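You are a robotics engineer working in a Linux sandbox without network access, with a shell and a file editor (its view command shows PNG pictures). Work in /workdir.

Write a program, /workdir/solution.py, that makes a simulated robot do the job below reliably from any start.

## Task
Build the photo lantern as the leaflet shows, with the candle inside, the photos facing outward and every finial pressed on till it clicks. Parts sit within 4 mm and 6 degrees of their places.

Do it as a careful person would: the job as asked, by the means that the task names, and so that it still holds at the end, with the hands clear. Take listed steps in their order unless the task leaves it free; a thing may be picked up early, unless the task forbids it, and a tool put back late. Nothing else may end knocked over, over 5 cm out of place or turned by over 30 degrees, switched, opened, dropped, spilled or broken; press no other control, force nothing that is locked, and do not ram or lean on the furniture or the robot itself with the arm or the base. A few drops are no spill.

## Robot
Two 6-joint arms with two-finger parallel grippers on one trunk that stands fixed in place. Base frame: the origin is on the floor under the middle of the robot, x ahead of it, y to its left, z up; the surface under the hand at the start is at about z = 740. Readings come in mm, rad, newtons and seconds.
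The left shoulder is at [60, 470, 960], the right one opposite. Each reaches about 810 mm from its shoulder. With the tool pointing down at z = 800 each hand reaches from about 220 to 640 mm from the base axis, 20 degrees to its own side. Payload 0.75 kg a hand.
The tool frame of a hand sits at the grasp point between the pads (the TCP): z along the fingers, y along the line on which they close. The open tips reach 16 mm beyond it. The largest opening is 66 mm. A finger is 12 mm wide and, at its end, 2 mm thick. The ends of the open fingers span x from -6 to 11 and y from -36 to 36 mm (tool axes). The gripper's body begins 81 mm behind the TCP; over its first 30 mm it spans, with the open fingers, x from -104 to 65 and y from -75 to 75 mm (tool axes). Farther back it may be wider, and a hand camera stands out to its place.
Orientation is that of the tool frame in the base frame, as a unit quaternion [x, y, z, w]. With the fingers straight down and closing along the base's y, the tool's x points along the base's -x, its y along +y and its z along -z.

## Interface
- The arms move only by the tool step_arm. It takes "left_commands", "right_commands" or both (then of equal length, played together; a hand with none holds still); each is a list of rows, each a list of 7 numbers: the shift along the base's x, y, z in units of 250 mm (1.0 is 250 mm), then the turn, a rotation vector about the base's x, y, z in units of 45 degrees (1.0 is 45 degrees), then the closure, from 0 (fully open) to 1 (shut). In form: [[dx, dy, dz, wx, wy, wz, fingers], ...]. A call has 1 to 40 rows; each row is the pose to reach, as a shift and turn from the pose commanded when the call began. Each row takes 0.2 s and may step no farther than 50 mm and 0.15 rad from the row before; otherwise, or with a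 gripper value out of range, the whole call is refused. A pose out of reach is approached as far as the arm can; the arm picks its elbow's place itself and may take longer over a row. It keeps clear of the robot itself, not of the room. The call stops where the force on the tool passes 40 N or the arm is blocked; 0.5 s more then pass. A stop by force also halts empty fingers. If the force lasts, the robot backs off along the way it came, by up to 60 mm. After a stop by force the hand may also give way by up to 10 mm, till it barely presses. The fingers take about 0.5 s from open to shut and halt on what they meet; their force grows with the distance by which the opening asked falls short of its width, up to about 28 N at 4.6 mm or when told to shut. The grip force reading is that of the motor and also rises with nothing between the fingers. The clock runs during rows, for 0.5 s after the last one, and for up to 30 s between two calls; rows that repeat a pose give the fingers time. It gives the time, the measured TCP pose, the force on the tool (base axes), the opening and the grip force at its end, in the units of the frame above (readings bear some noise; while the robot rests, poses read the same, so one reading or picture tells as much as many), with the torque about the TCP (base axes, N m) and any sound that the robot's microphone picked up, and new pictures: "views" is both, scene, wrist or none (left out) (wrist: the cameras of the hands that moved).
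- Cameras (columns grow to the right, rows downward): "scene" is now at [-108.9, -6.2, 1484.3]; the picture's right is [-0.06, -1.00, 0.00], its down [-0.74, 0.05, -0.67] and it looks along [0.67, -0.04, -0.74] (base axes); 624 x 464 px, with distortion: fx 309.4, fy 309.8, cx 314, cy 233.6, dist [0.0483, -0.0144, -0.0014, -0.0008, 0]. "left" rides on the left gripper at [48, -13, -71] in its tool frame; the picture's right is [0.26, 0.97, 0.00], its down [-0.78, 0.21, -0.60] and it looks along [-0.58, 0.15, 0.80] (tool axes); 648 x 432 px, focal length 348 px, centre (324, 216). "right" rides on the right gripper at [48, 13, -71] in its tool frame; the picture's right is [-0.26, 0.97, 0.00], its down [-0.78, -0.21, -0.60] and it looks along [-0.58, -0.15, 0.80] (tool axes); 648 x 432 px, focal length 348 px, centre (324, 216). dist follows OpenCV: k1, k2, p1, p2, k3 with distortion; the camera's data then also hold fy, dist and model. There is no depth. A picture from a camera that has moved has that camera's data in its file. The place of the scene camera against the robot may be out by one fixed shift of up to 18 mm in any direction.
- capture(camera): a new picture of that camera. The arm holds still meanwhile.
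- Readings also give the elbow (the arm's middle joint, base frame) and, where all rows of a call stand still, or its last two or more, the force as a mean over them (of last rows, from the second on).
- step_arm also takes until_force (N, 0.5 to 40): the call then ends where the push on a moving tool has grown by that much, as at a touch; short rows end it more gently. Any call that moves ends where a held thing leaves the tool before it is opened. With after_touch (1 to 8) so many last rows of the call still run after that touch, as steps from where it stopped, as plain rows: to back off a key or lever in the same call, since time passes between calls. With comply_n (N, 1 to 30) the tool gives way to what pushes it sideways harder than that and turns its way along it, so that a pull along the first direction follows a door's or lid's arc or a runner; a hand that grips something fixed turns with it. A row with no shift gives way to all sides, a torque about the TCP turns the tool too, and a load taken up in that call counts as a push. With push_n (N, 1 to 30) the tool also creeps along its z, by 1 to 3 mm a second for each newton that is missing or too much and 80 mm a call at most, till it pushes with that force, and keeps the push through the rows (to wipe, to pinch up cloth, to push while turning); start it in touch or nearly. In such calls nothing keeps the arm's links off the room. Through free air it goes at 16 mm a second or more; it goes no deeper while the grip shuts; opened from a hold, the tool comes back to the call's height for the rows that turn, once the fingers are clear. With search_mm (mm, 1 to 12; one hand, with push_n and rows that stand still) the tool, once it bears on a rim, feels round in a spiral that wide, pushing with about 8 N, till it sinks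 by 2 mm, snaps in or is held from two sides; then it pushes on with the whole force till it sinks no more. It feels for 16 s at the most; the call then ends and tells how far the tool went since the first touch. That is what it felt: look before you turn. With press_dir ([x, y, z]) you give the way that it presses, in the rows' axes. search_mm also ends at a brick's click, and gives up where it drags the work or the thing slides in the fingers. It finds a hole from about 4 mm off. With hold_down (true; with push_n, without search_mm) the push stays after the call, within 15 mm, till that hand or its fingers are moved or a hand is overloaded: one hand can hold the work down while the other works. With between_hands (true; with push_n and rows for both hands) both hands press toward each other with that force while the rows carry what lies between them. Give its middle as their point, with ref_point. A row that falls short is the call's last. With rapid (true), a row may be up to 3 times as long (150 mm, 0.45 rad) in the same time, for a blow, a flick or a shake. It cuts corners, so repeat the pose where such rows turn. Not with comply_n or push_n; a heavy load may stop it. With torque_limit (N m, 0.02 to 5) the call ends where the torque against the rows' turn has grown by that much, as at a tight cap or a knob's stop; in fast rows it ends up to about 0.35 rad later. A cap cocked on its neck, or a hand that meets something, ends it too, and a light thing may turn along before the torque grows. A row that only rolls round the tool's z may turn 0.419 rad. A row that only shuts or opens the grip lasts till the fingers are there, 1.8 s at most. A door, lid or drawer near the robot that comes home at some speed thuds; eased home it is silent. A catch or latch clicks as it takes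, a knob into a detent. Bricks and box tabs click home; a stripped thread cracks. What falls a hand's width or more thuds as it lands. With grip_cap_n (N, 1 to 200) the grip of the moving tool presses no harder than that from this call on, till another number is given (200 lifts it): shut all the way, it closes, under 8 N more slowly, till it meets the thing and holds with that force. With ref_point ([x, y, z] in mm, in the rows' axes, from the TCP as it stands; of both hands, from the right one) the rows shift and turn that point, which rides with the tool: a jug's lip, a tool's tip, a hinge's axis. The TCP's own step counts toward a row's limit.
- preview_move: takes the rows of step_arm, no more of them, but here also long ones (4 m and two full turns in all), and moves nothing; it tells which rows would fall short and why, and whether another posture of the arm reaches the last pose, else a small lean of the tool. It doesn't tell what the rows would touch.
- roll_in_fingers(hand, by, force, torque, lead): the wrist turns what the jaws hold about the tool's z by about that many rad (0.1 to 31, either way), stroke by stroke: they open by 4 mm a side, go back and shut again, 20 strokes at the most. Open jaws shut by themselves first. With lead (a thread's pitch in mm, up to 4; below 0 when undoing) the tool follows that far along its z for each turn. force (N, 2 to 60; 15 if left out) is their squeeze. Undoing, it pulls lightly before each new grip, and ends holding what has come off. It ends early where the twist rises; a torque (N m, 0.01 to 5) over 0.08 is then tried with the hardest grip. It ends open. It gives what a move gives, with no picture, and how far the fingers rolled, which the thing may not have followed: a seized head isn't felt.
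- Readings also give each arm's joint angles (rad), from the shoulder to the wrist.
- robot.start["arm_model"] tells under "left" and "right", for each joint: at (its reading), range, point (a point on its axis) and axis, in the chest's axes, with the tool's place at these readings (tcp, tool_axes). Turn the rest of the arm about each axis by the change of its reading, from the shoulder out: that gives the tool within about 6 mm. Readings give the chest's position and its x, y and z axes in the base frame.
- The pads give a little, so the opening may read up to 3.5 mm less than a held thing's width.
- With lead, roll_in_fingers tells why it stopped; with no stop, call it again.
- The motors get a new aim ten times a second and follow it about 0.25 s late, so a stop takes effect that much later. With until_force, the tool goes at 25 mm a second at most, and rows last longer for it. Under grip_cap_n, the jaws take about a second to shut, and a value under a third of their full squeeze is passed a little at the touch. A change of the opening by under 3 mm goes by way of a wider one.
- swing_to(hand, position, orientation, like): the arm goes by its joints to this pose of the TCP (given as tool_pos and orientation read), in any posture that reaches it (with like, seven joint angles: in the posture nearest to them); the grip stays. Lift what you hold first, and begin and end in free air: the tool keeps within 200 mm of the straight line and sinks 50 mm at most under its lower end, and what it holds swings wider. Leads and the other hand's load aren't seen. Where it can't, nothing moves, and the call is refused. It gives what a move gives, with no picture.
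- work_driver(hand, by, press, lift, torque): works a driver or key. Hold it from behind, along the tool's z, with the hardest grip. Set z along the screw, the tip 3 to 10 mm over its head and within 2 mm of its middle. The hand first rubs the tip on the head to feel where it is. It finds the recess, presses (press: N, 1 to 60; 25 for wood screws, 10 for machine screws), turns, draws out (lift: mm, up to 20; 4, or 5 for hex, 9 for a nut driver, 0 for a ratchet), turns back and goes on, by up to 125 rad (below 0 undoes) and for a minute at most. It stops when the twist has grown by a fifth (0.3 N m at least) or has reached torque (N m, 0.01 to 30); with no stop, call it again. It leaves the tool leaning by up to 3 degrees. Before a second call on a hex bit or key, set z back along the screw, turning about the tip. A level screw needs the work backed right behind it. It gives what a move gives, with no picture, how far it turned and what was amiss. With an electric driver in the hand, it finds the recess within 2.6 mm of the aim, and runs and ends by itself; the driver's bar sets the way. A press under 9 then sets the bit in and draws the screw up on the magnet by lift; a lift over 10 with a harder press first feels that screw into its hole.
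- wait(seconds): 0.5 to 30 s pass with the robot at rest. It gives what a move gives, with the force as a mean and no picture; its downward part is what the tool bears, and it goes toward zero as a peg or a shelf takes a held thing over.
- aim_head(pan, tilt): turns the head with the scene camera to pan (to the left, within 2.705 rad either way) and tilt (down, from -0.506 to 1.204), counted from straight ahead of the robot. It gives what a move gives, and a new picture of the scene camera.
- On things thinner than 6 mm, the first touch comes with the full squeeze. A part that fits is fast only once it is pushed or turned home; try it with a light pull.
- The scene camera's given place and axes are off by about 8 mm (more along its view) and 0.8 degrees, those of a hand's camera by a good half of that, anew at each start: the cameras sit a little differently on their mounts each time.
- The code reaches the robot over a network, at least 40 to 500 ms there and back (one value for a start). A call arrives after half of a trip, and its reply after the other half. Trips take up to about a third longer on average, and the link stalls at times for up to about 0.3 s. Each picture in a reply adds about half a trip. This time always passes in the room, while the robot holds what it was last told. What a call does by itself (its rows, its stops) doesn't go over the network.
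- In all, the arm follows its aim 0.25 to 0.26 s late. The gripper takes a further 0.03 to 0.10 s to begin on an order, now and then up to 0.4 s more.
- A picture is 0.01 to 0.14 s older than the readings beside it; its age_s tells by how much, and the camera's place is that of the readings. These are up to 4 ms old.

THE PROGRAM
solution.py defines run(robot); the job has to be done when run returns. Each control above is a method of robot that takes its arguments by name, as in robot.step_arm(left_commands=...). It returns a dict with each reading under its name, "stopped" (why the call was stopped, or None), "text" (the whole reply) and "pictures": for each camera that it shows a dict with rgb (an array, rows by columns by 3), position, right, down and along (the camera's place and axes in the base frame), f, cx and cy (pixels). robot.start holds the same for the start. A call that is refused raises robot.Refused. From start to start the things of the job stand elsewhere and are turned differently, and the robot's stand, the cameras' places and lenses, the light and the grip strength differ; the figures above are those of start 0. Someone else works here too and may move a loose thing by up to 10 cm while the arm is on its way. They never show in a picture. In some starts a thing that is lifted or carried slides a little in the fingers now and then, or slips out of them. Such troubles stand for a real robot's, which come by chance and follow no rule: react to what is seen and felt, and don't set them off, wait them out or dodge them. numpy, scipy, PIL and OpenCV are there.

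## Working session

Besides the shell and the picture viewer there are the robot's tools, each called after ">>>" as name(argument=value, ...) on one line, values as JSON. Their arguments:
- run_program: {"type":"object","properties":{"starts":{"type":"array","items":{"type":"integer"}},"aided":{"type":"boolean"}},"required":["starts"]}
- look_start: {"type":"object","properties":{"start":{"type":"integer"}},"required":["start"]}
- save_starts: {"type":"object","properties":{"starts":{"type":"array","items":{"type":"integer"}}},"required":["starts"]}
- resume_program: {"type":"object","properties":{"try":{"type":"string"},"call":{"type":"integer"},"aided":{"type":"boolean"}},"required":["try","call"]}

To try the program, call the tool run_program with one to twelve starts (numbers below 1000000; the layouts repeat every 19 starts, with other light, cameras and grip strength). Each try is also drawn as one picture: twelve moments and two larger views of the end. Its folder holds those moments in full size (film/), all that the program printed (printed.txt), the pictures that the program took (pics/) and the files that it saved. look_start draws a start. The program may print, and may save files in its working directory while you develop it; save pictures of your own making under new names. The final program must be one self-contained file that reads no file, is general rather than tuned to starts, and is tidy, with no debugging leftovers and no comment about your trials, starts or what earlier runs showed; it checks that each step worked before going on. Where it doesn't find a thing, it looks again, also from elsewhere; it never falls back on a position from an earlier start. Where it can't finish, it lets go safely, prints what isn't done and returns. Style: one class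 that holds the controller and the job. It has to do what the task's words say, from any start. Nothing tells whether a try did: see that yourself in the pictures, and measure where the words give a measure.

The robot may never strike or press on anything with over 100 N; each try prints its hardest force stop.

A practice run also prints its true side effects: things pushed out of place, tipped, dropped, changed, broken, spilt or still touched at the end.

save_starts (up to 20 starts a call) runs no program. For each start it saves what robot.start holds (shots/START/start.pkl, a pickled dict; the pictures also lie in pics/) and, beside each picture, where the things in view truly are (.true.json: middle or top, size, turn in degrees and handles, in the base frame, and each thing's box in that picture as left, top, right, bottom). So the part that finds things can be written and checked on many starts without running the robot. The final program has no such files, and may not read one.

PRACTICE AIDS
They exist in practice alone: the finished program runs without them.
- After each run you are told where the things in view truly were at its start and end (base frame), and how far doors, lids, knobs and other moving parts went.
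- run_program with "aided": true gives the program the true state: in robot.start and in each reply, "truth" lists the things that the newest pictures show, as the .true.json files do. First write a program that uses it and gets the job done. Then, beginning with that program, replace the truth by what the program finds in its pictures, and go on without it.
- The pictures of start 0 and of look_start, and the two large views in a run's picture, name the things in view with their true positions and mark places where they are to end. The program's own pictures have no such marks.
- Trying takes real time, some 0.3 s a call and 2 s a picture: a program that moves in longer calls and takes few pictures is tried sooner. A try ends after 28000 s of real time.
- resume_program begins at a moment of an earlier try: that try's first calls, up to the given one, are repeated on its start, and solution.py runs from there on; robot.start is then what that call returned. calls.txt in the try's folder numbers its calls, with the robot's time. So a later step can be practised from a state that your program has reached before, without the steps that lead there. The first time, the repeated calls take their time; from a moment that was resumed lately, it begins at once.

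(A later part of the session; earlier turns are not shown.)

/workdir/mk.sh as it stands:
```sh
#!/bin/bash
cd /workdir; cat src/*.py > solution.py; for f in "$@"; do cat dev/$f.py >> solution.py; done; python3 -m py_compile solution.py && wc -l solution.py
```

```bash
cd /workdir && cat src/40_control*
```

```text
# ---------------------------------------------------------------- the job

def new_part(name, model, holder=None, seat=None):
    """A part stands free at its pose, or has a seat in a holder, or is held with a grasp (its pose in the tool)."""
    return SimpleNamespace(name=name, model=model, pose=None, holder=holder, seat=seat, grasp=None, grip=None,
                           seen_by=None, spot=0)


def new_grip(width, opening, height, reach, tilts, spin=0.0):
    """A way to hold a part: the pads lie at a height on it, reach beyond the TCP, and the tool leans by one of tilts."""
    return SimpleNamespace(width=width, opening=opening, height=height, reach=reach, tilts=tilts, spin=spin)


PILLAR_GRIP = new_grip(12, 27, 86, 4, (10, 6, 14, 18, 22, 27, 33, 40))
CANDLE_GRIP = new_grip(41, 57, CANDLE_BODY - 9, 9, (5, 0, 10, 15, 22, 30, 38, 45))
KNOB_GRIP = new_grip(38, 56, TOP_HEIGHT + 11, 9, (0, 5, 10, 15))
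SLIDE_GRIP = new_grip(8, 22, SLIDE_LENGTH - 5, 10, (20, 15, 25, 30, 35, 40, 45), np.pi)
FINIAL_GRIP = new_grip(18, 30, 10, 11, (20, 10, 0, 28, 35, 42))


def grasp_of(grip, tilt):
    """The pose of a held part in the tool frame."""
    return inverse(pointing(grip.height * UP, grip.spin, tilt * DEG) @ shift(-PAD_MIDDLE, 0, -grip.reach))


def tool_poses(part, pose, grasp):
    """The tool's poses that hold a part at a pose, one for each way in which the part looks the same."""
    count = part.model.symmetry
    return [pose @ turn_z(2 * np.pi * k / count) @ inverse(grasp) for k in range(count)]


def nearest(poses, pose):
    return min(poses, key=lambda other: np.linalg.norm(gap(pose, other)[3:]))


class LanternBuilder:
    """Drives the two arms, keeps track of the parts and builds the lantern."""

    def __init__(self, robot):
        self.robot = robot
        self.left, self.right = self.arms = [
            SimpleNamespace(name=hand, errors=np.zeros(15), skew=np.zeros(3), skews=[], way=np.zeros(6), closure=0.0,
                            held=None, parked=False, calibrated=False) for hand in SIDE]
        self.note(robot.start)
        for arm in self.arms:
            self.note_picture(arm, robot.start["pictures"][arm.name])
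            arm.aim = arm.joints + sag(arm.joints)[0]
        self.base, self.top, self.candle = new_part("base", BASE), new_part("top", TOP), new_part("candle", CANDLE)
        self.leaflet = new_part("leaflet", LEAFLET)
        self.pillar_rack, self.slide_rack = new_part("pillar rack", PILLAR_RACK), new_part("slide rack", SLIDE_RACK)
        self.pillars = [new_part(f"pillar {k + 1}", PILLAR, self.pillar_rack, seat) for k, seat in enumerate(PILLAR_PLACES)]
        self.slides = [new_part(f"slide {k + 1}", ANY_SLIDE, self.slide_rack, seat) for k, seat in enumerate(SLIDE_PLACES)]
        self.finials = [new_part(f"finial {k + 1}", FINIAL) for k in range(6)]
        self.parts = [self.base, self.top, self.candle, self.leaflet, self.pillar_rack, self.slide_rack,
                      *self.pillars, *self.slides, *self.finials]
        self.sightings = []
        self.scene_shift = np.zeros(3)
        self.mat = None

    # ------------------------------------------------------------ moving

    def note(self, reply):
        """Takes in the arms' readings."""
        for arm in self.arms:
            arm.reading = shift(reply[arm.name + "_tool_pos"])
            arm.reading[:3, :3] = Rotation.from_quat(reply[arm.name + "_orientation"]).as_matrix()
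            arm.joints = backward(arm.name, shift(arm.skew) @ arm.reading)
            arm.opening = reply[arm.name + "_opening"]
            if arm.held:
                arm.held.pose = tool_of(arm) @ arm.held.grasp

    def note_picture(self, arm, picture):
        """Takes in a hand camera's place, which is finer than the tool's reading and shows how far that is off."""
        tool = given_pose(picture) @ inverse(MOUNTS[arm.name])
        arm.skews.append(place(tool) - place(arm.reading))
        arm.skew, arm.joints = np.median(arm.skews, 0), backward(arm.name, tool)

    def command(self, arm, aims, **options):
        """Orders the joints to one aim after another; returns why the arm stopped short, if it did."""
        arm.parked = False
        for batch in np.array_split(aims, range(len(aims) % 28 or 28, len(aims), 28)):
            steps = [gap(forward(arm.name, arm.aim), forward(arm.name, aim)) for aim in batch]
            rows = [[*map(float, step / np.repeat([250, 45 * DEG], 3)), arm.closure] for step in steps]
            self.reply = self.robot.step_arm(**{arm.name + "_commands": rows}, **options)
            self.note(self.reply)
            arm.aim = batch[-1].copy()
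            trouble = self.reply["stopped"] or next((key for key in self.reply if "out of reach" in key), None)
            if trouble:
                arm.aim, arm.way = arm.joints + sag(arm.joints)[0], np.zeros(6)
                return trouble
        return None

    def drive(self, arm, path, free=True, **options):
        """Follows joint angles, leading each joint by its sag; through free air it learns from the miss."""
        aims, start, last = [], arm.joints, arm.joints
        for joints in path:
            arm.way = np.clip(arm.way + (joints - last) / 1e-3, -1, 1)
            weight, friction = sag(joints)
            aims.append(joints + weight + arm.way * friction)
            last = joints
        trouble = self.command(arm, aims, **options)
        if free and trouble:
            raise RuntimeError(f"the {arm.name} arm was stopped on its way ({trouble})")
        if free:
            arm.aim -= 0.6 * (np.abs(last - start) > 0.015) * np.clip(last - arm.joints, -0.02, 0.02)
        return trouble

    def glide(self, arm, goal, pace=25.0, free=True, **options):
        """Moves the tool in a straight line, by about pace a row."""
        return self.drive(arm, paced(arm, straight(arm, tool_of(arm), goal, pace)), free, **options)

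    def travel(self, arm, goal):
        """Moves the tool to a pose by the lowest way that is clear of everything."""
        start, points = tool_of(arm), self.body(arm, loaded=True)
        wide, tight = self.ground(16), self.ground(2)
        ways = []
        for height in np.arange(min(start[2, 3], goal[2, 3]), max(start[2, 3], goal[2, 3], 1110), 20.0):
            up = straight(arm, start, raised(start, max(height - start[2, 3], 0)))
            down = straight(arm, raised(goal, max(height - goal[2, 3], 0)), goal)
            across = [up[-1] + (down[0] - up[-1]) * share for share in np.linspace(0, 1, 30)]
            room = min([headroom(wide, carry(tool_of(arm, joints), points)) - 12 for joints in across]
                       + [headroom(tight, carry(tool_of(arm, joints), points)) + 5 for joints in up[1:] + down[:-1]])
            ways.append((room, up + down))
            if room > 0:
                break
        self.drive(arm, paced(arm, max(ways, key=lambda way: way[0])[1]))

    def park(self, arm):
        """Takes an arm out of the other's way and out of the head's view."""
        if not arm.parked:
            self.travel(arm, pointing(shoulder(arm.name) + (240, 0, 120), 0, 0))
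            arm.parked = True

    def make_way(self, arm):
        self.park(self.right if arm is self.left else self.left)

    def align(self, arm, goal, within=0.8, angle=0.4 * DEG, tries=3):
        """Brings the tool closely to a pose: every joint steps back, upward, and comes in again from the same side."""
        for _ in range(tries):
            miss = gap(tool_of(arm), goal)
            if np.linalg.norm(miss[:3]) < within and np.linalg.norm(miss[3:]) < angle:
                return
            end = joints_for(arm, goal)
            back = joints_for(arm, raised(goal, 7)) - end
            back = np.where(back > 0, 1, -1) * np.maximum(np.abs(back), 0.016)
            back[[0, 3, 5]] = -0.012, 0.02, 0.02
            self.drive(arm, [end + back * share for share in (1, 1, 0.7, 0.45, 0.25, 0.1, 0.03, 0, 0)], free=False)
            arm.aim -= 0.6 * np.clip(end - arm.joints, -0.02, 0.02)

    def peck(self, arm, point, goal, depth=0.0):
        """With the wrist still, lowers a point of the tool onto a goal and on by depth; returns where it got to."""
        joints = arm.joints.copy()
        for _ in range(3):
            here = carry(tool_of(arm, joints), point)
            slopes = np.stack([carry(tool_of(arm, joints + 1e-4 * axis), point) - here for axis in np.eye(6)[:3]], 1) / 1e-4
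            joints[:3] += np.linalg.solve(slopes, goal - here)
        down = np.linalg.solve(slopes, -UP)
        weight, friction = (share[:3] for share in sag(joints))
        way = np.r_[1, np.sign(down[1:])]
        rows = [(9, 0, 0, -1)] * 2 + [(9, -12, -1, -1)] * 2
        rows += [(height, back, 1, 1) for height, back in ((8, -7), (6.5, -4), (5, -2), (3.5, -0.7), (2, 0), (0.8, 0), (0, 0))]
        rows += [(-sunk_by, 0, 1, 1) for sunk_by in np.r_[np.arange(1.2, depth, 1.5), depth, depth]]
        aims = [np.r_[joints[:3] + weight - down * height + (back / 1000, 0, 0) + way * friction * (waist, rest, rest), arm.aim[3:]]
                for height, back, waist, rest in rows]
        aims[0][0] = aims[1][0] = arm.aim[0]
        trouble = self.command(arm, aims)
        here = carry(tool_of(arm), point)
        if not trouble:
            arm.way[:3] = way
            arm.aim[:3] -= 0.7 * np.linalg.solve(slopes, np.clip(goal - here, -3, 3) * (1, 1, depth == 0))
        return here

    def feel_for(self, arm, point, mouth, doubt, catch, depth, tries):
        """Pecks where a hole most likely is till the point sinks in. Doubt and catch go along mouth's x and y."""
        line = np.arange(-8, 8.1, 0.2)
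        spots = np.stack(np.meshgrid(line, line), -1)
        chance = np.exp(-0.5 * ((spots / doubt) ** 2).sum(2)) + 0.02 * np.exp(-0.5 * ((spots / doubt / 2.5) ** 2).sum(2))
        for _ in range(tries):
            gain = cv2.GaussianBlur(chance, (0, 0), catch[0] / 0.3, sigmaY=catch[1] / 0.3)
            spot = spots.reshape(-1, 2)[gain.argmax()]
            landing = carry(inverse(mouth), self.peck(arm, point, carry(mouth, (*spot, 0)), depth))
            if landing[2] < -0.4 * depth:
                return True
            chance *= 1 - 0.9 * np.exp(-(((spots - landing[:2]) / catch) ** 2).sum(2) ** 2)
        return False

    def relax(self, arm):
        """Lets the joints stand without pressing on anything."""
        arm.way = np.zeros(6)
        self.command(arm, [arm.joints + sag(arm.joints)[0]] * 2)

    def set_fingers(self, arm, opening):
        arm.closure = float(np.clip(1 - opening / OPENING, 0, 1))
        parked = arm.parked
        self.command(arm, [arm.aim] * 2)
        arm.parked = parked

    # ------------------------------------------------------------ choosing poses

    def solids(self, skip=()):
        return [corners for part in self.parts if part.pose is not None and part.grasp is None and part not in skip
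                for corners in solids_of(part.model, part.pose)]

    def ground(self, margin, skip=(), extra=()):
        return height_map(self.solids(skip) + list(extra), margin)

    def body(self, arm, opening=None, loaded=False):
        """Points on a hand, and on what it holds, in its tool frame."""
        points = hand_points(arm.name, max(arm.opening, OPENING * (1 - arm.closure)) if opening is None else opening)
        return np.concatenate([points, carry(arm.held.grasp, bulk(arm.held.model))]) if loaded and arm.held else points

    def judge(self, arm, opening, skip=(), extra=(), margins=(3, 10), lift=25.0):
        """A function that tells how awkward a tool pose is: infinite if out of reach or if the hand hits something."""
        points = self.body(arm, opening)
        tight, wide = (self.ground(margin, skip, extra) for margin in margins)

        def effort(pose):
            q = joints_for(arm, pose)
            if not reachable(arm, q) or joints_for(arm, raised(pose, lift))[2] < 0.45:
                return np.inf
            world = carry(pose, points)
            if headroom(tight, world) < 0.5:
                return np.inf
            return (abs(q[3]) + 0.2 * abs(q[5]) + 2 * max(0, 0.95 - q[2]) + 2 * max(0, 0.7 - q[4])
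                    + 0.8 * (headroom(wide, world) < 0.5))
        return effort

    def viewpoints(self, arm, part, distances, tilts, swings, rolls=(0,), margin=24):
        """The clear poses from which a hand's camera has a part between the fingers, the easiest first."""
        effort, others = self.judge(arm, OPENING, margins=(margin, margin + 10), lift=0), self.ground(6, self.family(part))
        point = carry(part.pose, (0, 0, part.model.solids[0][:, 2].max() * (1.0 if part.model.rims is not None else 0.5)))
        point[2] += 25 * (part in (self.pillar_rack, self.slide_rack))
        sight, poses = np.array([0, -0.253, 0.967]), []
        for distance, tilt, swing, roll in product(distances, tilts, swings, rolls):
            attitude = pointing((0, 0, 0), bearing(arm.name, point) + swing * DEG, tilt * DEG, roll * DEG)
            camera = attitude @ true_mount(arm.name, arm.errors)
            pose = shift(point - carry(camera, sight * distance)) @ attitude
            cost = effort(pose) + (distance - distances[0]) / 60 + abs(tilt - tilts[0]) / 25
            if cost < np.inf and effort(raised(pose, -15)) < np.inf:
                ray = carry(pose @ true_mount(arm.name, arm.errors), np.outer(np.arange(0, distance, 5), sight))
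                poses.append((cost + 4 * (headroom(others, ray) < 0), pose))
        return [pose for _, pose in sorted(poses, key=lambda entry: entry[0])]

    def easiest(self, effort, part, pose, grasp):
        """The least effort with which a part can be held at a pose, however turned, and the tool's pose for it."""
        return min(((effort(tool), tool) for tool in tool_poses(part, pose, grasp)), key=lambda entry: entry[0])

    def plan(self, arms, part, grip, goal=None, extra=(), lift=25.0):
        """The arm, the grasp and the tool pose with which a part is best taken, and brought to a goal; or None."""
        plans = []
        for arm in arms:
            effort = self.judge(arm, grip.opening, [part], extra)
            at_goal = self.judge(arm, grip.opening, [part], extra, lift=lift)
            for tilt in grip.tilts:
                grasp = grasp_of(grip, tilt)
                cost, tool = self.easiest(effort, part, self.expected(part), grasp)
                if cost < np.inf and goal is not None:
                    cost += self.easiest(at_goal, part, goal, grasp)[0]
                plans.append(SimpleNamespace(cost=cost + abs(tilt - grip.tilts[0]) / 12, arm=arm, grasp=grasp, tool=tool, grip=grip))
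        best = min(plans, key=lambda plan: plan.cost)
        return best if best.cost < np.inf else None
```

```bash
cd /workdir && cat src/50_looking* src/60_job* src/90_main* dev/trace.py
```

```text
    # ------------------------------------------------------------ keeping track of the parts

    def family(self, part):
        return [part] + [other for other in self.parts if other.holder is part]

    def expected(self, part):
        """Where a part should be: upright on the table, or in its seat."""
        return levelled(part.pose, TABLE) if part.holder is None else self.expected(part.holder) @ part.seat

    def settle(self, part, pose, seen_by=None):
        """Notes where a part is; what sits in it goes along, and so does the lantern under its top."""
        if part is self.top and part.holder:
            self.settle(self.base, pose @ inverse(TOP_SEAT))
        part.pose, part.seen_by = pose, seen_by
        for other in self.family(part)[1:]:
            other.pose = pose @ other.seat

    def visible(self, part):
        """A part's model without what is sunk into its holder."""
        return sunk(part.model, RACK_HEIGHT - 6) if part.holder and part.seat[2, 3] < 10 else part.model

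    def group(self, part):
        """The models by which a part is known, with their poses in its frame."""
        if part in (self.pillar_rack, self.slide_rack):
            return [(part.model, np.eye(4))] * 3 + [(self.visible(other), other.seat) for other in self.family(part)[1:]]
        return alone(self.visible(part))

    def blind(self, view, part):
        """The pixels in which other things may stand before a part."""
        plate, eye = part.model.rims is not None, place(view.pose)
        floor = part.pose[2, 3] + (part.model.rims[0, 0, 2] + 1 if plate else 3)
        reach = apart(eye, place(part.pose)) + (PLATE_RADIUS if plate else 0)
        others = [other for other in self.parts
                  if other.pose is not None and other is not part and other is not part.holder and (plate or other.holder is not part)]
        return cover(view, [np.maximum(corners, (-np.inf, -np.inf, floor)) for other in others
                            for corners in solids_of(other.model, other.pose)
                            if corners[:, 2].max() > floor and apart(eye, corners.mean(0)) < reach])

    def snap(self, arm):
        """A view from a hand's camera."""
        picture = self.robot.capture(camera=arm.name)["pictures"][arm.name]
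        self.note_picture(arm, picture)
        tool = tool_of(arm)
        view = make_view(picture, tool @ true_mount(arm.name, arm.errors))
        view.hidden = cover(view, [carry(tool, finger(arm.opening, side)) for side in (1, -1)], 2 if arm.calibrated else 15)
        view.hand = arm.name
        return view

    def find(self, view, part, span):
        """Looks for a part within a span of where it should be, notes its pose and tells whether it was there."""
        guess, hidden, model = self.expected(part), self.blind(view, part), self.visible(part)
        if model.rims is not None:
            found = find_plate(view, model, guess, spread([span / 3, span / 3, 1.2], [0.25, 0.25, min(span / 5, 9)]), hidden)
        else:
            group, rack = self.group(part), part in (self.pillar_rack, self.slide_rack)
            for step in (6.0, 2.0)[span < 12:]:
                turns = np.arange(-3, 4) * step / 3 * DEG if rack else (0.0,)
                guess = best_match(view, group, poses_around(guess, span, step, turns), hidden, step + 1)[0]
                span = 6
            if rack:
                hidden = cover(view, [corners for other, seat in group[3:] for corners in solids_of(other, guess @ seat)], 4) | hidden
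            leans = (2.0, 0.3, 1.0) if part in self.slides else (0.6, 0.6, 0.01) if part in self.pillars else (0.1, 0.1, 2.0 if rack else 0.01)
            found = fit(view, model, guess, spread([3, 3, 1], leans, guess), hidden)
        there = found.share > 0.5 and found.count >= (60 if model.rims is not None else 12)
        if there:
            self.settle(part, found.pose, view.hand)
        return there

    def see_held(self, arm, view):
        """Measures how a part lies between the pads, where it can only slide and swivel."""
        part, tool = arm.held, tool_of(arm)
        pads = carry(tool, (PAD_MIDDLE, 0, part.grip.reach))
        guess = tool @ part.grasp
        doubt = spread([2, 0.5, 2], [0.6, 2, 0.6], tool, place(guess) - pads)
        found = fit(view, part.model, guess, doubt) if part.model.rims is None else find_plate(view, part.model, guess, doubt)
        if found.share > 0.5:
            part.pose, part.grasp = found.pose, inverse(tool) @ found.pose
        return found.share > 0.5

    def survey(self):
        """Finds with the head's camera where the things stand that aren't known or have been moved."""
        for arm in self.arms:
            self.park(arm)
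        if self.mat is None:
            self.robot.aim_head(pan=0.0, tilt=0.85)
        picture = self.robot.capture(camera="scene")["pictures"]["scene"]
        view = make_view(picture, shift(self.scene_shift) @ given_pose(picture))
        self.mat = mat_outline(view)

        def update(part, found, least):
            if found and found[0][1] > least and (part.pose is None or apart(place(part.pose), place(found[0][0])) > 25):
                self.settle(part, found[0][0])

        update(self.leaflet, candidates(view, self.mat, alone(LEAFLET), np.arange(-25, 26, 5) * DEG, 1, 60), 0.15)
        for rack in (self.pillar_rack, self.slide_rack):
            if len(self.family(rack)) > 1:
                update(rack, candidates(view, self.mat, self.group(rack), np.arange(-135, -44, 6) * DEG, 1, 60), 0.18)
        turns = np.arange(0, 60, 10) * DEG
        if self.top.holder:
            update(self.base, candidates(view, self.mat, [(TOP, TOP_SEAT)], turns, 1, 150), 0.3)
        else:
            plates = [entry for entry in candidates(view, self.mat, alone(BASE), turns, 2, 150) if entry[1] > 0.25]
            plates.sort(key=lambda entry: -is_thick(view, entry[0]))
            update(self.base, plates[:1], 0.25)
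            update(self.top, [best_match(view, alone(TOP), poses_around(pose, 30, 3), None, 1.2) for pose, _ in plates[1:]], 0.25)
        loose = [part for part in (self.candle, *self.finials) if part.holder is None and part.grasp is None]
        if self.candle in loose:
            update(self.candle, candidates(view, self.mat, alone(CANDLE), (0.0,), 1, 40, cover(view, self.solids(loose), 0)), 0.35)
        flame = [] if self.candle.pose is None else [carry(self.candle.pose, lathe([(12, 40), (12, CANDLE_LENGTH + 4)]))]
        hidden = cover(view, self.solids([part for part in loose if part is not self.candle]) + flame, 0)
        self.note_finials([pose for pose, score in candidates(view, self.mat, alone(FINIAL), (0.0,), 6, 25, hidden) if score > 0.3])
        for slide in self.slides:
            if slide.model is ANY_SLIDE and slide.pose is not None:
                spots = project(view, carry(slide.pose, filled((-20, 20), (0, 0), (102, 122), 4)))
                slide.model = SLIDES[max(SLIDES, key=lambda colour: sample(likeness(view, colour), spots, 0).mean())]

    def note_finials(self, poses):
        """Gives each finial seen anew to one whose place isn't known, or else to the nearest one that wasn't seen."""
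        spare = [part for part in self.finials if part.holder is None and part.grasp is None]
        new = []
        for pose in poses:
            same = [part for part in self.finials if part.pose is not None and apart(place(part.pose), place(pose)) < 22]
            spare = [part for part in spare if part not in same[:1]]
            new += [] if same else [pose]
        for pose in new[:len(spare)]:
            part = min(spare, key=lambda part: 120 if part.pose is None else apart(place(part.pose), place(pose)))
            spare.remove(part)
            self.settle(part, pose)

    def locate(self, arm, part):
        """Finds a part with a hand's camera, from elsewhere if need be."""
        self.make_way(arm)
        near = 170 if part in (self.candle, *self.finials) else 215 if part.model.rims is not None else 250
        poses = self.viewpoints(arm, part, (near, near + 40, near + 80), (5, -8, 15, 25, 35), (0, 25, -25, 50, -50))
        if not arm.held:
            self.set_fingers(arm, OPENING)
        for _ in range(2):
            if not poses:
                break
            self.travel(arm, poses[0])
            view = self.snap(arm)
            if self.find(view, part, 36) or self.find(view, part, 110):
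                return
            poses = [pose for pose in poses if np.linalg.norm(gap(pose, poses[0])[3:]) > 20 * DEG]
        raise RuntimeError(f"the {part.name} is not where it was")

    def learn_arm(self, arm, plate, count):
        """Looks at a plate from several postures, to learn how the arm and its camera truly stand."""
        poses = self.viewpoints(arm, plate, (215, 255), (5, -10, 18, 30), (0, 35, -35, 60, -60), (0, 70, -70), 30)
        if len(poses) < 2 * count:
            return
        self.make_way(arm)
        self.set_fingers(arm, OPENING)
        options, taken = [joints_for(arm, pose) for pose in poses], [s.joints for s in self.sightings if s.hand == arm.name]
        for _ in range(count):
            novelty = [min([np.linalg.norm((joints - other) * (1, 1, 0.5, 1.5, 1.5, 0.7)) for other in taken] + [2])
                       - 0.5 * rank / len(options) - 0.4 * abs(joints[3]) for rank, joints in enumerate(options)]
            self.travel(arm, tool_of(arm, options.pop(int(np.argmax(novelty)))))
            taken.append(arm.joints)
            self.sight(arm, plate)
        arm.calibrated = sum(s.hand == arm.name for s in self.sightings) >= 4

    def sight(self, arm, plate):
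        """Adds a plate's pose in one picture to what is known about an arm's errors."""
        view, own = self.snap(arm), sum(s.hand == arm.name for s in self.sightings)
        guess = self.expected(plate)
        doubt = spread([28, 28, 20], [6, 6, 9]) if own == 0 or not plate.seen_by else spread([14, 14, 10], [3, 3, 4])
        found = find_plate(view, plate.model, guess, doubt, self.blind(view, plate))
        if found.share < 0.55 or found.count < 150:
            return
        if own > 2 and apart(place(found.pose), place(guess)) > 12:
            plate.spot += 1
        self.sightings.append(SimpleNamespace(hand=arm.name, joints=arm.joints, plate=inverse(view.pose) @ found.pose,
                                              doubt=found.doubt, spot=(plate.name, plate.spot), height=TABLE))
        errors = calibrate(self.sightings, {other.name: other.errors for other in self.arms})[0]
        for other in self.arms:
            other.errors = errors[other.name]
        self.settle(plate, levelled(tool_of(arm) @ true_mount(arm.name, arm.errors) @ self.sightings[-1].plate, TABLE), arm.name)

    # ------------------------------------------------------------ handling

    def pick(self, part, plan, lift):
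        """Looks at a part from just above, grips it and lifts it along its own axis."""
        arm, grip = plan.arm, plan.grip
        self.make_way(arm)
        self.set_fingers(arm, grip.opening)
        self.travel(arm, raised(plan.tool, 40))
        if not self.find(self.snap(arm), part, 10):
            raise RuntimeError(f"the {part.name} is not where it was")
        goal = nearest(tool_poses(part, part.pose, plan.grasp), plan.tool)
        self.glide(arm, goal, 14)
        self.align(arm, goal, 1.8, 1.2 * DEG, 2)
        self.relax(arm)
        self.set_fingers(arm, 0)
        tool = tool_of(arm)
        if not -4.5 < arm.opening - grip.width < 2.5:
            self.set_fingers(arm, grip.opening)
            self.glide(arm, raised(tool, 50))
            raise RuntimeError(f"the fingers missed the {part.name}")
        part.grasp = nudged(plan.grasp, gap(plan.grasp, inverse(tool) @ goal @ plan.grasp) * (1, 0, 1, 0, 1, 0))
        arm.held, part.grip, part.holder = part, grip, None
        self.glide(arm, shift(part.pose[:3, 2] * lift) @ tool, 10)

    def holding_at(self, arm, pose):
        """The tool pose, nearest to the present one, that puts the held part at a pose."""
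        return nearest(tool_poses(arm.held, pose, arm.held.grasp), tool_of(arm))

    def bring(self, arm, goal, height):
        """Carries the held part to a height above its goal."""
        cost, tool = self.easiest(self.judge(arm, arm.held.grip.opening, margins=(1, 10), lift=height), arm.held, goal, arm.held.grasp)
        if cost == np.inf:
            raise RuntimeError(f"the {arm.held.name} can't be brought to its place")
        self.travel(arm, raised(tool, height))

    def push_home(self, arm, goal, beyond):
        """Moves the held part straight down to its goal and a little beyond; returns by how much it stays too high."""
        self.glide(arm, raised(tool_of(arm), goal[2, 3] - arm.held.pose[2, 3] - beyond), 4, free=False)
        return arm.held.pose[2, 3] - goal[2, 3]

    def let_go(self, arm, seat=None, lift=50):
        """Opens the fingers on a part that stands on the table or in its seat in the lantern, and lifts them off."""
        part = arm.held
        self.relax(arm)
        arm.held, part.grasp = None, None
        part.holder, part.seat = None if seat is None else self.base, seat
        part.pose = self.expected(part)
        self.set_fingers(arm, part.grip.opening - 3)
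        self.glide(arm, raised(tool_of(arm), lift), 14)

    def ready(self, part, grip, goal, arms=None, extra=(), lift=25.0):
        """Plans how to take a part, once the arm that is to do it has seen it."""
        for _ in range(3):
            plan = self.plan(arms or [arm for arm in self.arms if arm.calibrated], part, grip, goal, extra, lift)
            target = part.holder or part
            if plan and target.seen_by == plan.arm.name:
                return plan
            arm = plan.arm if plan else min(arms or self.arms, key=lambda arm: apart(shoulder(arm.name), place(part.pose)))
            if not plan and target.seen_by:
                break
            self.locate(arm, target)
        return None

    def put_aside(self, part, grip, keep_out):
        """Moves a small part to a free spot near an arm, outside some solids."""
        plan = self.ready(part, grip, None)
        if plan is None:
            raise RuntimeError(f"the {part.name} is out of reach")
        arm = plan.arm
        solids = [cv2.convexHull(corners[:, :2].astype(np.float32))[:, 0] for corners in self.solids([part]) + keep_out]
        spots = [np.array([x, y, TABLE]) for x in np.arange(260, 640, 15.0) for y in np.arange(-620, 621, 15.0)]
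        costs = [(2 * max(0, 75 + max(inside(corners, spot) for corners in solids)) + 4 * max(0, 35 - inside(self.mat, spot))
                  + abs(apart(shoulder(arm.name), spot) - 420) / 4 + apart(spot, place(part.pose)) / 20, *spot) for spot in spots]
        for _, *spot in sorted(costs)[:200:8]:
            plan = self.plan([arm], part, grip, shift(spot), keep_out[:1])
            if plan:
                self.pick(part, plan, 30)
                self.bring(arm, shift(spot), 15)
                self.push_home(arm, shift(spot), 2)
                return self.let_go(arm)
        raise RuntimeError(f"there is no room for the {part.name}")

    # ------------------------------------------------------------ the steps

    def get_bearings(self):
        """Finds the parts, and learns the arms' errors on the two plates."""
        self.survey()
        missing = [part.name for part in self.parts if part.pose is None and part not in self.finials]
        if missing:
            raise RuntimeError("not found: " + ", ".join(missing))
        plates = (self.top, self.base)
        rough = [place(plate.pose) for plate in plates]
        self.learn_arm(self.left, self.top, 5)
        for arm in self.arms:
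            self.learn_arm(arm, self.base, 6)
        offsets = [(place(plate.pose) - spot) * (1, 1, 0) for plate, spot in zip(plates, rough) if plate.seen_by]
        if not offsets:
            raise RuntimeError("the hands' cameras found neither plate")
        self.scene_shift += np.mean(offsets, 0)
        self.mat += np.mean(offsets, 0)
        for part in self.parts:
            if part.pose is not None and not part.seen_by and not part.holder:
                self.settle(part, shift(np.mean(offsets, 0)) @ part.pose)

    def work_spot(self):
        """The spot that the base can be slid to where both arms work best on it."""
        start = place(self.base.pose)
        small = [part for part in (self.candle, *self.finials) if part.pose is not None]
        large = [cv2.convexHull(corners[:, :2].astype(np.float32))[:, 0]
                 for corners in self.solids([self.base, *small, *self.pillars, *self.slides])]

        def room(spot):
            return -max(inside(corners, spot) for corners in large)

        def cost(spot):
            left, right = (apart(shoulder(hand), spot) for hand in SIDE)
            tightest = min(room(start + (spot - start) * share) for share in np.linspace(0.1, 1, 10))
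            return (2 * max(0, left - 555) + max(0, right - 570) + 0.05 * (left + right) + 0.6 * max(0, 160 - room(spot))
                    + 20 * max(0, 118 - room(spot)) + 20 * max(0, min(118, room(start)) - tightest)
                    + 20 * max(0, 100 - inside(self.mat, spot)) + 0.03 * apart(start, spot)
                    + 8 * sum(apart(place(part.pose), spot) < 160 for part in small))
        return min((np.array([x, y, TABLE]) for x in np.arange(340, 540, 8.0) for y in np.arange(-100, 220, 8.0)), key=cost)

    def bring_base(self):
        """Slides the base to where both arms reach it, once the small parts are out of its way."""
        spot = self.work_spot()
        lantern = lathe([(PLATE_RADIUS + 10, 0), (PLATE_RADIUS + 10, 165)]) + spot
        swept = np.concatenate([lathe([(PLATE_RADIUS + 8, 1)]) + end for end in (spot, place(self.base.pose))])
        way = cv2.convexHull(swept[:, :2].astype(np.float32))[:, 0]
        for part, grip in [(self.candle, CANDLE_GRIP)] + [(finial, FINIAL_GRIP) for finial in self.finials]:
            if part.pose is not None and (inside(way, place(part.pose)) > -grip.width / 2 - 8 or (
                    apart(place(part.pose), spot) < 200 and not self.plan(self.arms, part, grip, None, [lantern]))):
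                self.put_aside(part, grip, [lantern, swept])
        for _ in range(3):
            if apart(place(self.base.pose), spot) < 10:
                break
            self.slide_base(spot)
        for arm in self.arms:
            self.learn_arm(arm, self.base, 4 if arm.calibrated else 7)
            if not arm.calibrated:
                raise RuntimeError(f"the {arm.name} hand's camera did not find the base")

    def slide_base(self, spot):
        """Drags the base by the fingertips, set into its recess."""
        opening, plans = 22, []
        for arm, tilt, swing in product(self.arms, (0, 8, 16, 24, 32), (0, 20, -20, 40, -40)):
            if arm.calibrated:
                effort = self.judge(arm, opening, [self.base])
                attitude = pointing(place(CANDLE_SEAT), bearing(arm.name, spot) + swing * DEG, tilt * DEG) @ shift(-3, 0, -17.5)
                ends = [effort(shift(end) @ attitude) for end in np.linspace(place(self.expected(self.base)), spot, 6)]
                plans.append((max(ends) + tilt / 10, arm, attitude))
        cost, arm, attitude = min(plans, key=lambda plan: plan[0])
        if cost == np.inf:
            raise RuntimeError("the base is out of reach")
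        self.make_way(arm)
        self.set_fingers(arm, opening)
        self.travel(arm, raised(shift(place(self.base.pose)) @ attitude, 60))
        if not self.find(self.snap(arm), self.base, 15):
            raise RuntimeError("the base is not where it was")
        start = place(self.base.pose)
        self.glide(arm, raised(shift(start) @ attitude, 12), 20)
        self.glide(arm, raised(shift(start) @ attitude, -2), 4, free=False)
        slack = 6 * (spot - start) / np.linalg.norm(spot - start)
        self.glide(arm, shift(*(spot + slack)[:2], start[2] - 2) @ attitude, 10, free=False)
        self.glide(arm, shift(*spot[:2], start[2] + 1) @ attitude, 10, free=False)
        self.glide(arm, raised(tool_of(arm), 60), 14)
        self.base.spot += 1
        self.settle(self.base, shift(spot) @ turn_z(yaw(self.base.pose)))
        self.locate(arm, self.base)

    def sink_in(self, arm, plate, seat, depth, doubt, catch, angle):
        """Sets the held part upright over its seat and feels for the way in, which begins depth above the seat."""
        part = arm.held
        for attempt in range(5):
            view = self.snap(arm)
            if not self.see_held(arm, view):
                raise RuntimeError(f"the {part.name} is not seen in the fingers")
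            if not self.find(view, plate, 6) and not self.find(view, plate, 30):
                raise RuntimeError(f"the {plate.name} is not where it was")
            hover = self.holding_at(arm, raised(levelled(self.base.pose) @ seat, depth + 8))
            miss = gap(tool_of(arm), hover)
            if np.linalg.norm(miss[:3]) > 8 or np.linalg.norm(miss[3:]) > 2 * angle or (attempt == 0 and np.linalg.norm(miss[3:]) > angle):
                self.glide(arm, hover, 14)
                self.align(arm, hover, 3, angle)
                continue
            mouth = shift(carry(self.base.pose @ seat, depth * UP)) @ turn_z(yaw(tool_of(arm)))
            self.peck(arm, place(part.grasp), place(mouth) + 3 * UP)
            if self.feel_for(arm, place(part.grasp), mouth, doubt, catch, min(depth + 2, 8), 5):
                return
            self.glide(arm, hover, 14)
        raise RuntimeError(f"the {part.name} did not go in")

    def set_pillar(self):
        """Sets the nearest pillar of the rack into the farthest free hole."""
        arm = self.left
        seats = [seat for seat in PILLAR_SEATS if not any(part.seat is seat for part in self.pillars)]
        seats.sort(key=lambda seat: -apart(shoulder(arm.name), place(self.base.pose @ seat)))
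        pillars = sorted(self.family(self.pillar_rack)[1:], key=lambda part: apart(shoulder(arm.name), place(part.pose)))
        for pillar, seat in product(pillars, seats):
            plan = self.ready(pillar, PILLAR_GRIP, self.expected(self.base) @ seat, [arm], lift=45)
            if plan:
                break
        else:
            raise RuntimeError("no pillar can be reached")
        self.pick(pillar, plan, 35)
        self.bring(arm, self.expected(self.base) @ seat, HOLE_DEPTH + 20)
        self.sink_in(arm, self.base, seat, HOLE_DEPTH, (0.8, 0.5), (1.0, 1.0), 0.5 * DEG)
        if self.push_home(arm, self.base.pose @ seat, 4) > 3:
            raise RuntimeError(f"the {pillar.name} did not go all the way in")
        self.let_go(arm, seat, 70)

    def set_candle(self):
        """Sets the candle into the recess, from a spot near an arm if it stands too far for an upright hand."""
        upright = SimpleNamespace(**{**vars(CANDLE_GRIP), "tilts": CANDLE_GRIP.tilts[:5]})
        plan = self.ready(self.candle, upright, self.expected(self.base) @ CANDLE_SEAT)
        if plan is None:
            self.put_aside(self.candle, CANDLE_GRIP, [lathe([(PLATE_RADIUS + 10, 0), (PLATE_RADIUS + 10, 165)]) + place(self.base.pose)])
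            plan = self.ready(self.candle, upright, self.expected(self.base) @ CANDLE_SEAT)
        if plan is None:
            raise RuntimeError("the candle can't be brought to the recess")
        arm = plan.arm
        self.pick(self.candle, plan, 30)
        self.bring(arm, self.expected(self.base) @ CANDLE_SEAT, RECESS_DEPTH + 25)
        self.sink_in(arm, self.base, CANDLE_SEAT, RECESS_DEPTH, (0.8, 0.5), (1.0, 1.0), 1.0 * DEG)
        if self.push_home(arm, self.base.pose @ CANDLE_SEAT, 3) > 2.5:
            raise RuntimeError("the candle did not go all the way in")
        self.let_go(arm, CANDLE_SEAT, 100)

    def set_top(self):
        """Lowers the top onto the six pins."""
        arm = self.left
        self.locate(arm, self.base)
        plan = self.ready(self.top, KNOB_GRIP, self.expected(self.base) @ TOP_SEAT, [arm], lift=40)
        if plan is None:
            raise RuntimeError("the top can't be brought to the pillars")
        self.pick(self.top, plan, 30)
        pin = PILLAR_LENGTH - PILLAR_SHOULDER
        self.bring(arm, self.expected(self.base) @ TOP_SEAT, pin + 15)
        self.see_held(arm, self.snap(arm))
        hover = self.holding_at(arm, raised(levelled(self.base.pose) @ TOP_SEAT, pin + 6))
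        self.glide(arm, hover, 14)
        self.align(arm, hover, 2, 0.4 * DEG, 4)
        mouth = raised(levelled(self.base.pose) @ TOP_SEAT, pin - 1)
        self.peck(arm, place(self.top.grasp), place(mouth) + 3 * UP)
        if not self.feel_for(arm, place(self.top.grasp), mouth, (1.5, 1.5), (1.8, 1.8), 9, 6):
            raise RuntimeError("the top did not go onto the pins")
        if self.push_home(arm, self.base.pose @ TOP_SEAT, 4) > 3:
            raise RuntimeError("the top did not go all the way down")
        self.let_go(arm, TOP_SEAT)

    def build(self):
        self.get_bearings()
        for arm, rack in ((self.right, self.slide_rack), (self.left, self.pillar_rack)):
            if arm.calibrated:
                self.locate(arm, rack)
        self.bring_base()
        for _ in self.pillars:
            self.set_pillar()
        self.set_candle()
        self.set_top()
        for arm in self.arms:
            self.park(arm)


def run(robot):
    LanternBuilder(robot).build()


# ---- development hooks
import pickle, time, traceback, os
np.set_printoptions(linewidth=200, suppress=True, precision=1)
_D = SimpleNamespace(n=0, pics=0, calls=0, view=None, im=None, b=None, t0=time.time(), f=open('trace.txt', 'w'), truth={}, note='')
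def _log(*a, show=False):
    print('[%d/%d]' % (_D.calls, _D.pics), *a, file=_D.f, flush=True)
    if show: print('[%d/%d]' % (_D.calls, _D.pics), *a)
def _g(x): return x * np.r_[1, 1, 1, [1 / DEG] * 3]
def _flush():
    if _D.im is not None:
        im = _D.im if _D.im.shape[0] != 432 else _D.im[::-1, ::-1].copy()
        cv2.putText(im, '%d %s' % (_D.n, _D.note), (4, 16), 0, .5, (0, 255, 255), 1); cv2.imwrite('v%03d.jpg' % _D.n, im, [1, 88]); _D.im = None
_mv = make_view
def make_view(p, pose=None):
    _flush(); v = _mv(p, pose); _D.n = _D.pics; _D.view = v; _D.im = np.clip(v.rgb[..., ::-1], 0, 255).astype(np.uint8).copy(); _D.note = ''; return v
_fit = fit
def fit(view, model, guess, doubt, *a, **k):
    r = _fit(view, model, guess, doubt, *a, **k); _D.last = r
    if view is _D.view and _D.im is not None and hasattr(r, 'pixels'):
        for u, ok in zip(r.pixels, r.agree): cv2.circle(_D.im, (int(round(u[0])), int(round(u[1]))), 0 if ok else 1, (0, 255, 0) if ok else (0, 0, 255), -1)
        _D.note += ' %s %.2f' % (model.colour, r.share)
    _log('   fit', model.colour, 'share %.2f n %d' % (r.share, r.count), _g(gap(guess, r.pose)), 'at', place(r.pose))
    return r
_cal = calibrate
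def calibrate(s, e):
    r = _cal(s, e); _log('   cal max res %.1f' % np.abs(r[1]).max()); return r
class _R:
    def __init__(s, r): s.r = r; s.start = r.start; s.Refused = r.Refused
    def __getattr__(s, name):
        def f(**k):
            _D.calls += 1; o = getattr(s.r, name)(**k)
            if name in ('capture', 'aim_head'):
                _D.pics += 1
                if _D.b is not None: pickle.dump({k: v for k, v in vars(_D.b).items() if k not in ('robot', 'reply')}, open('s%03d.pkl' % _D.pics, 'wb')) if SAVE else 0
            for t in o.get('truth') or []: _D.truth.setdefault(_D.pics, []).append(t)
            odd = {k: v for k, v in o.items() if k not in s.start and k not in ('taken', 'truth') and 'joints allow' not in k}
            if o['stopped'] or odd: _log('!!', name, o['stopped'], odd, show=True)
            return o
        return f
SAVE = False
def _wrap(name, show=False, after=None):
    f = getattr(LanternBuilder, name)
    def g(self, *a, **k):
        d = lambda x: getattr(x, 'name', None) or (place(x) if getattr(x, 'shape', 0) == (4, 4) else x if isinstance(x, (int, float)) or getattr(x, 'shape', 0) == (3,) else '.')
        if not after: _log(name, *map(d, a), show=show)
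        r = f(self, *a, **k)
        if after: _log(name, *map(d, a), '->', *after(self, r, *a), show=show)
        return r
    setattr(LanternBuilder, name, g)
_miss = lambda s, r, arm, goal, *a: (_g(gap(tool_of(arm), goal)), 'F', np.array(s.reply[arm.name + '_contact_force']))
for _n in ('glide', 'travel', 'align'): _wrap(_n, after=_miss)
_wrap('peck', after=lambda s, r, arm, p, goal, *a: (r - goal, 'F', np.array(s.reply[arm.name + '_contact_force'])))
_wrap('set_fingers', after=lambda s, r, arm, *a: (arm.opening,))
for _n in ('push_home', 'feel_for', 'find', 'see_held', 'work_spot'): _wrap(_n, after=lambda s, r, *a: (r,))
_wrap('plan', after=lambda s, r, *a: (r and (r.arm.name, round(r.cost, 2), 'tilt %.0f' % ((np.pi - lean(r.tool)) / DEG), joints_for(r.arm, r.tool)),))
_wrap('survey', after=lambda s, r: ([(p.name, p.model.colour, None if p.pose is None else place(p.pose)[:2].round().tolist()) for p in s.parts if p not in s.pillars],))
for _n in [n for n in vars(LanternBuilder) if n.startswith(('set_', 'put_', 'slide_', 'bring_', 'turn_', 'learn', 'locate', 'pick', 'let_go', 'recover', 'check')) and n != 'set_fingers']: _wrap(_n)
def run(robot):
    b = _D.b = LanternBuilder(_R(robot))
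    try: b.build()
    except Exception:
        _log(traceback.format_exc(limit=-3), show=True)
    _flush(); pickle.dump(_D.truth, open('truth.pkl', 'wb'))
    _log('end real %.0f s, clock %s' % (time.time() - _D.t0, b.reply['clock']), show=True)
```

```bash
cd /workdir && ./mk.sh trace
```

```text
1423 solution.py
```

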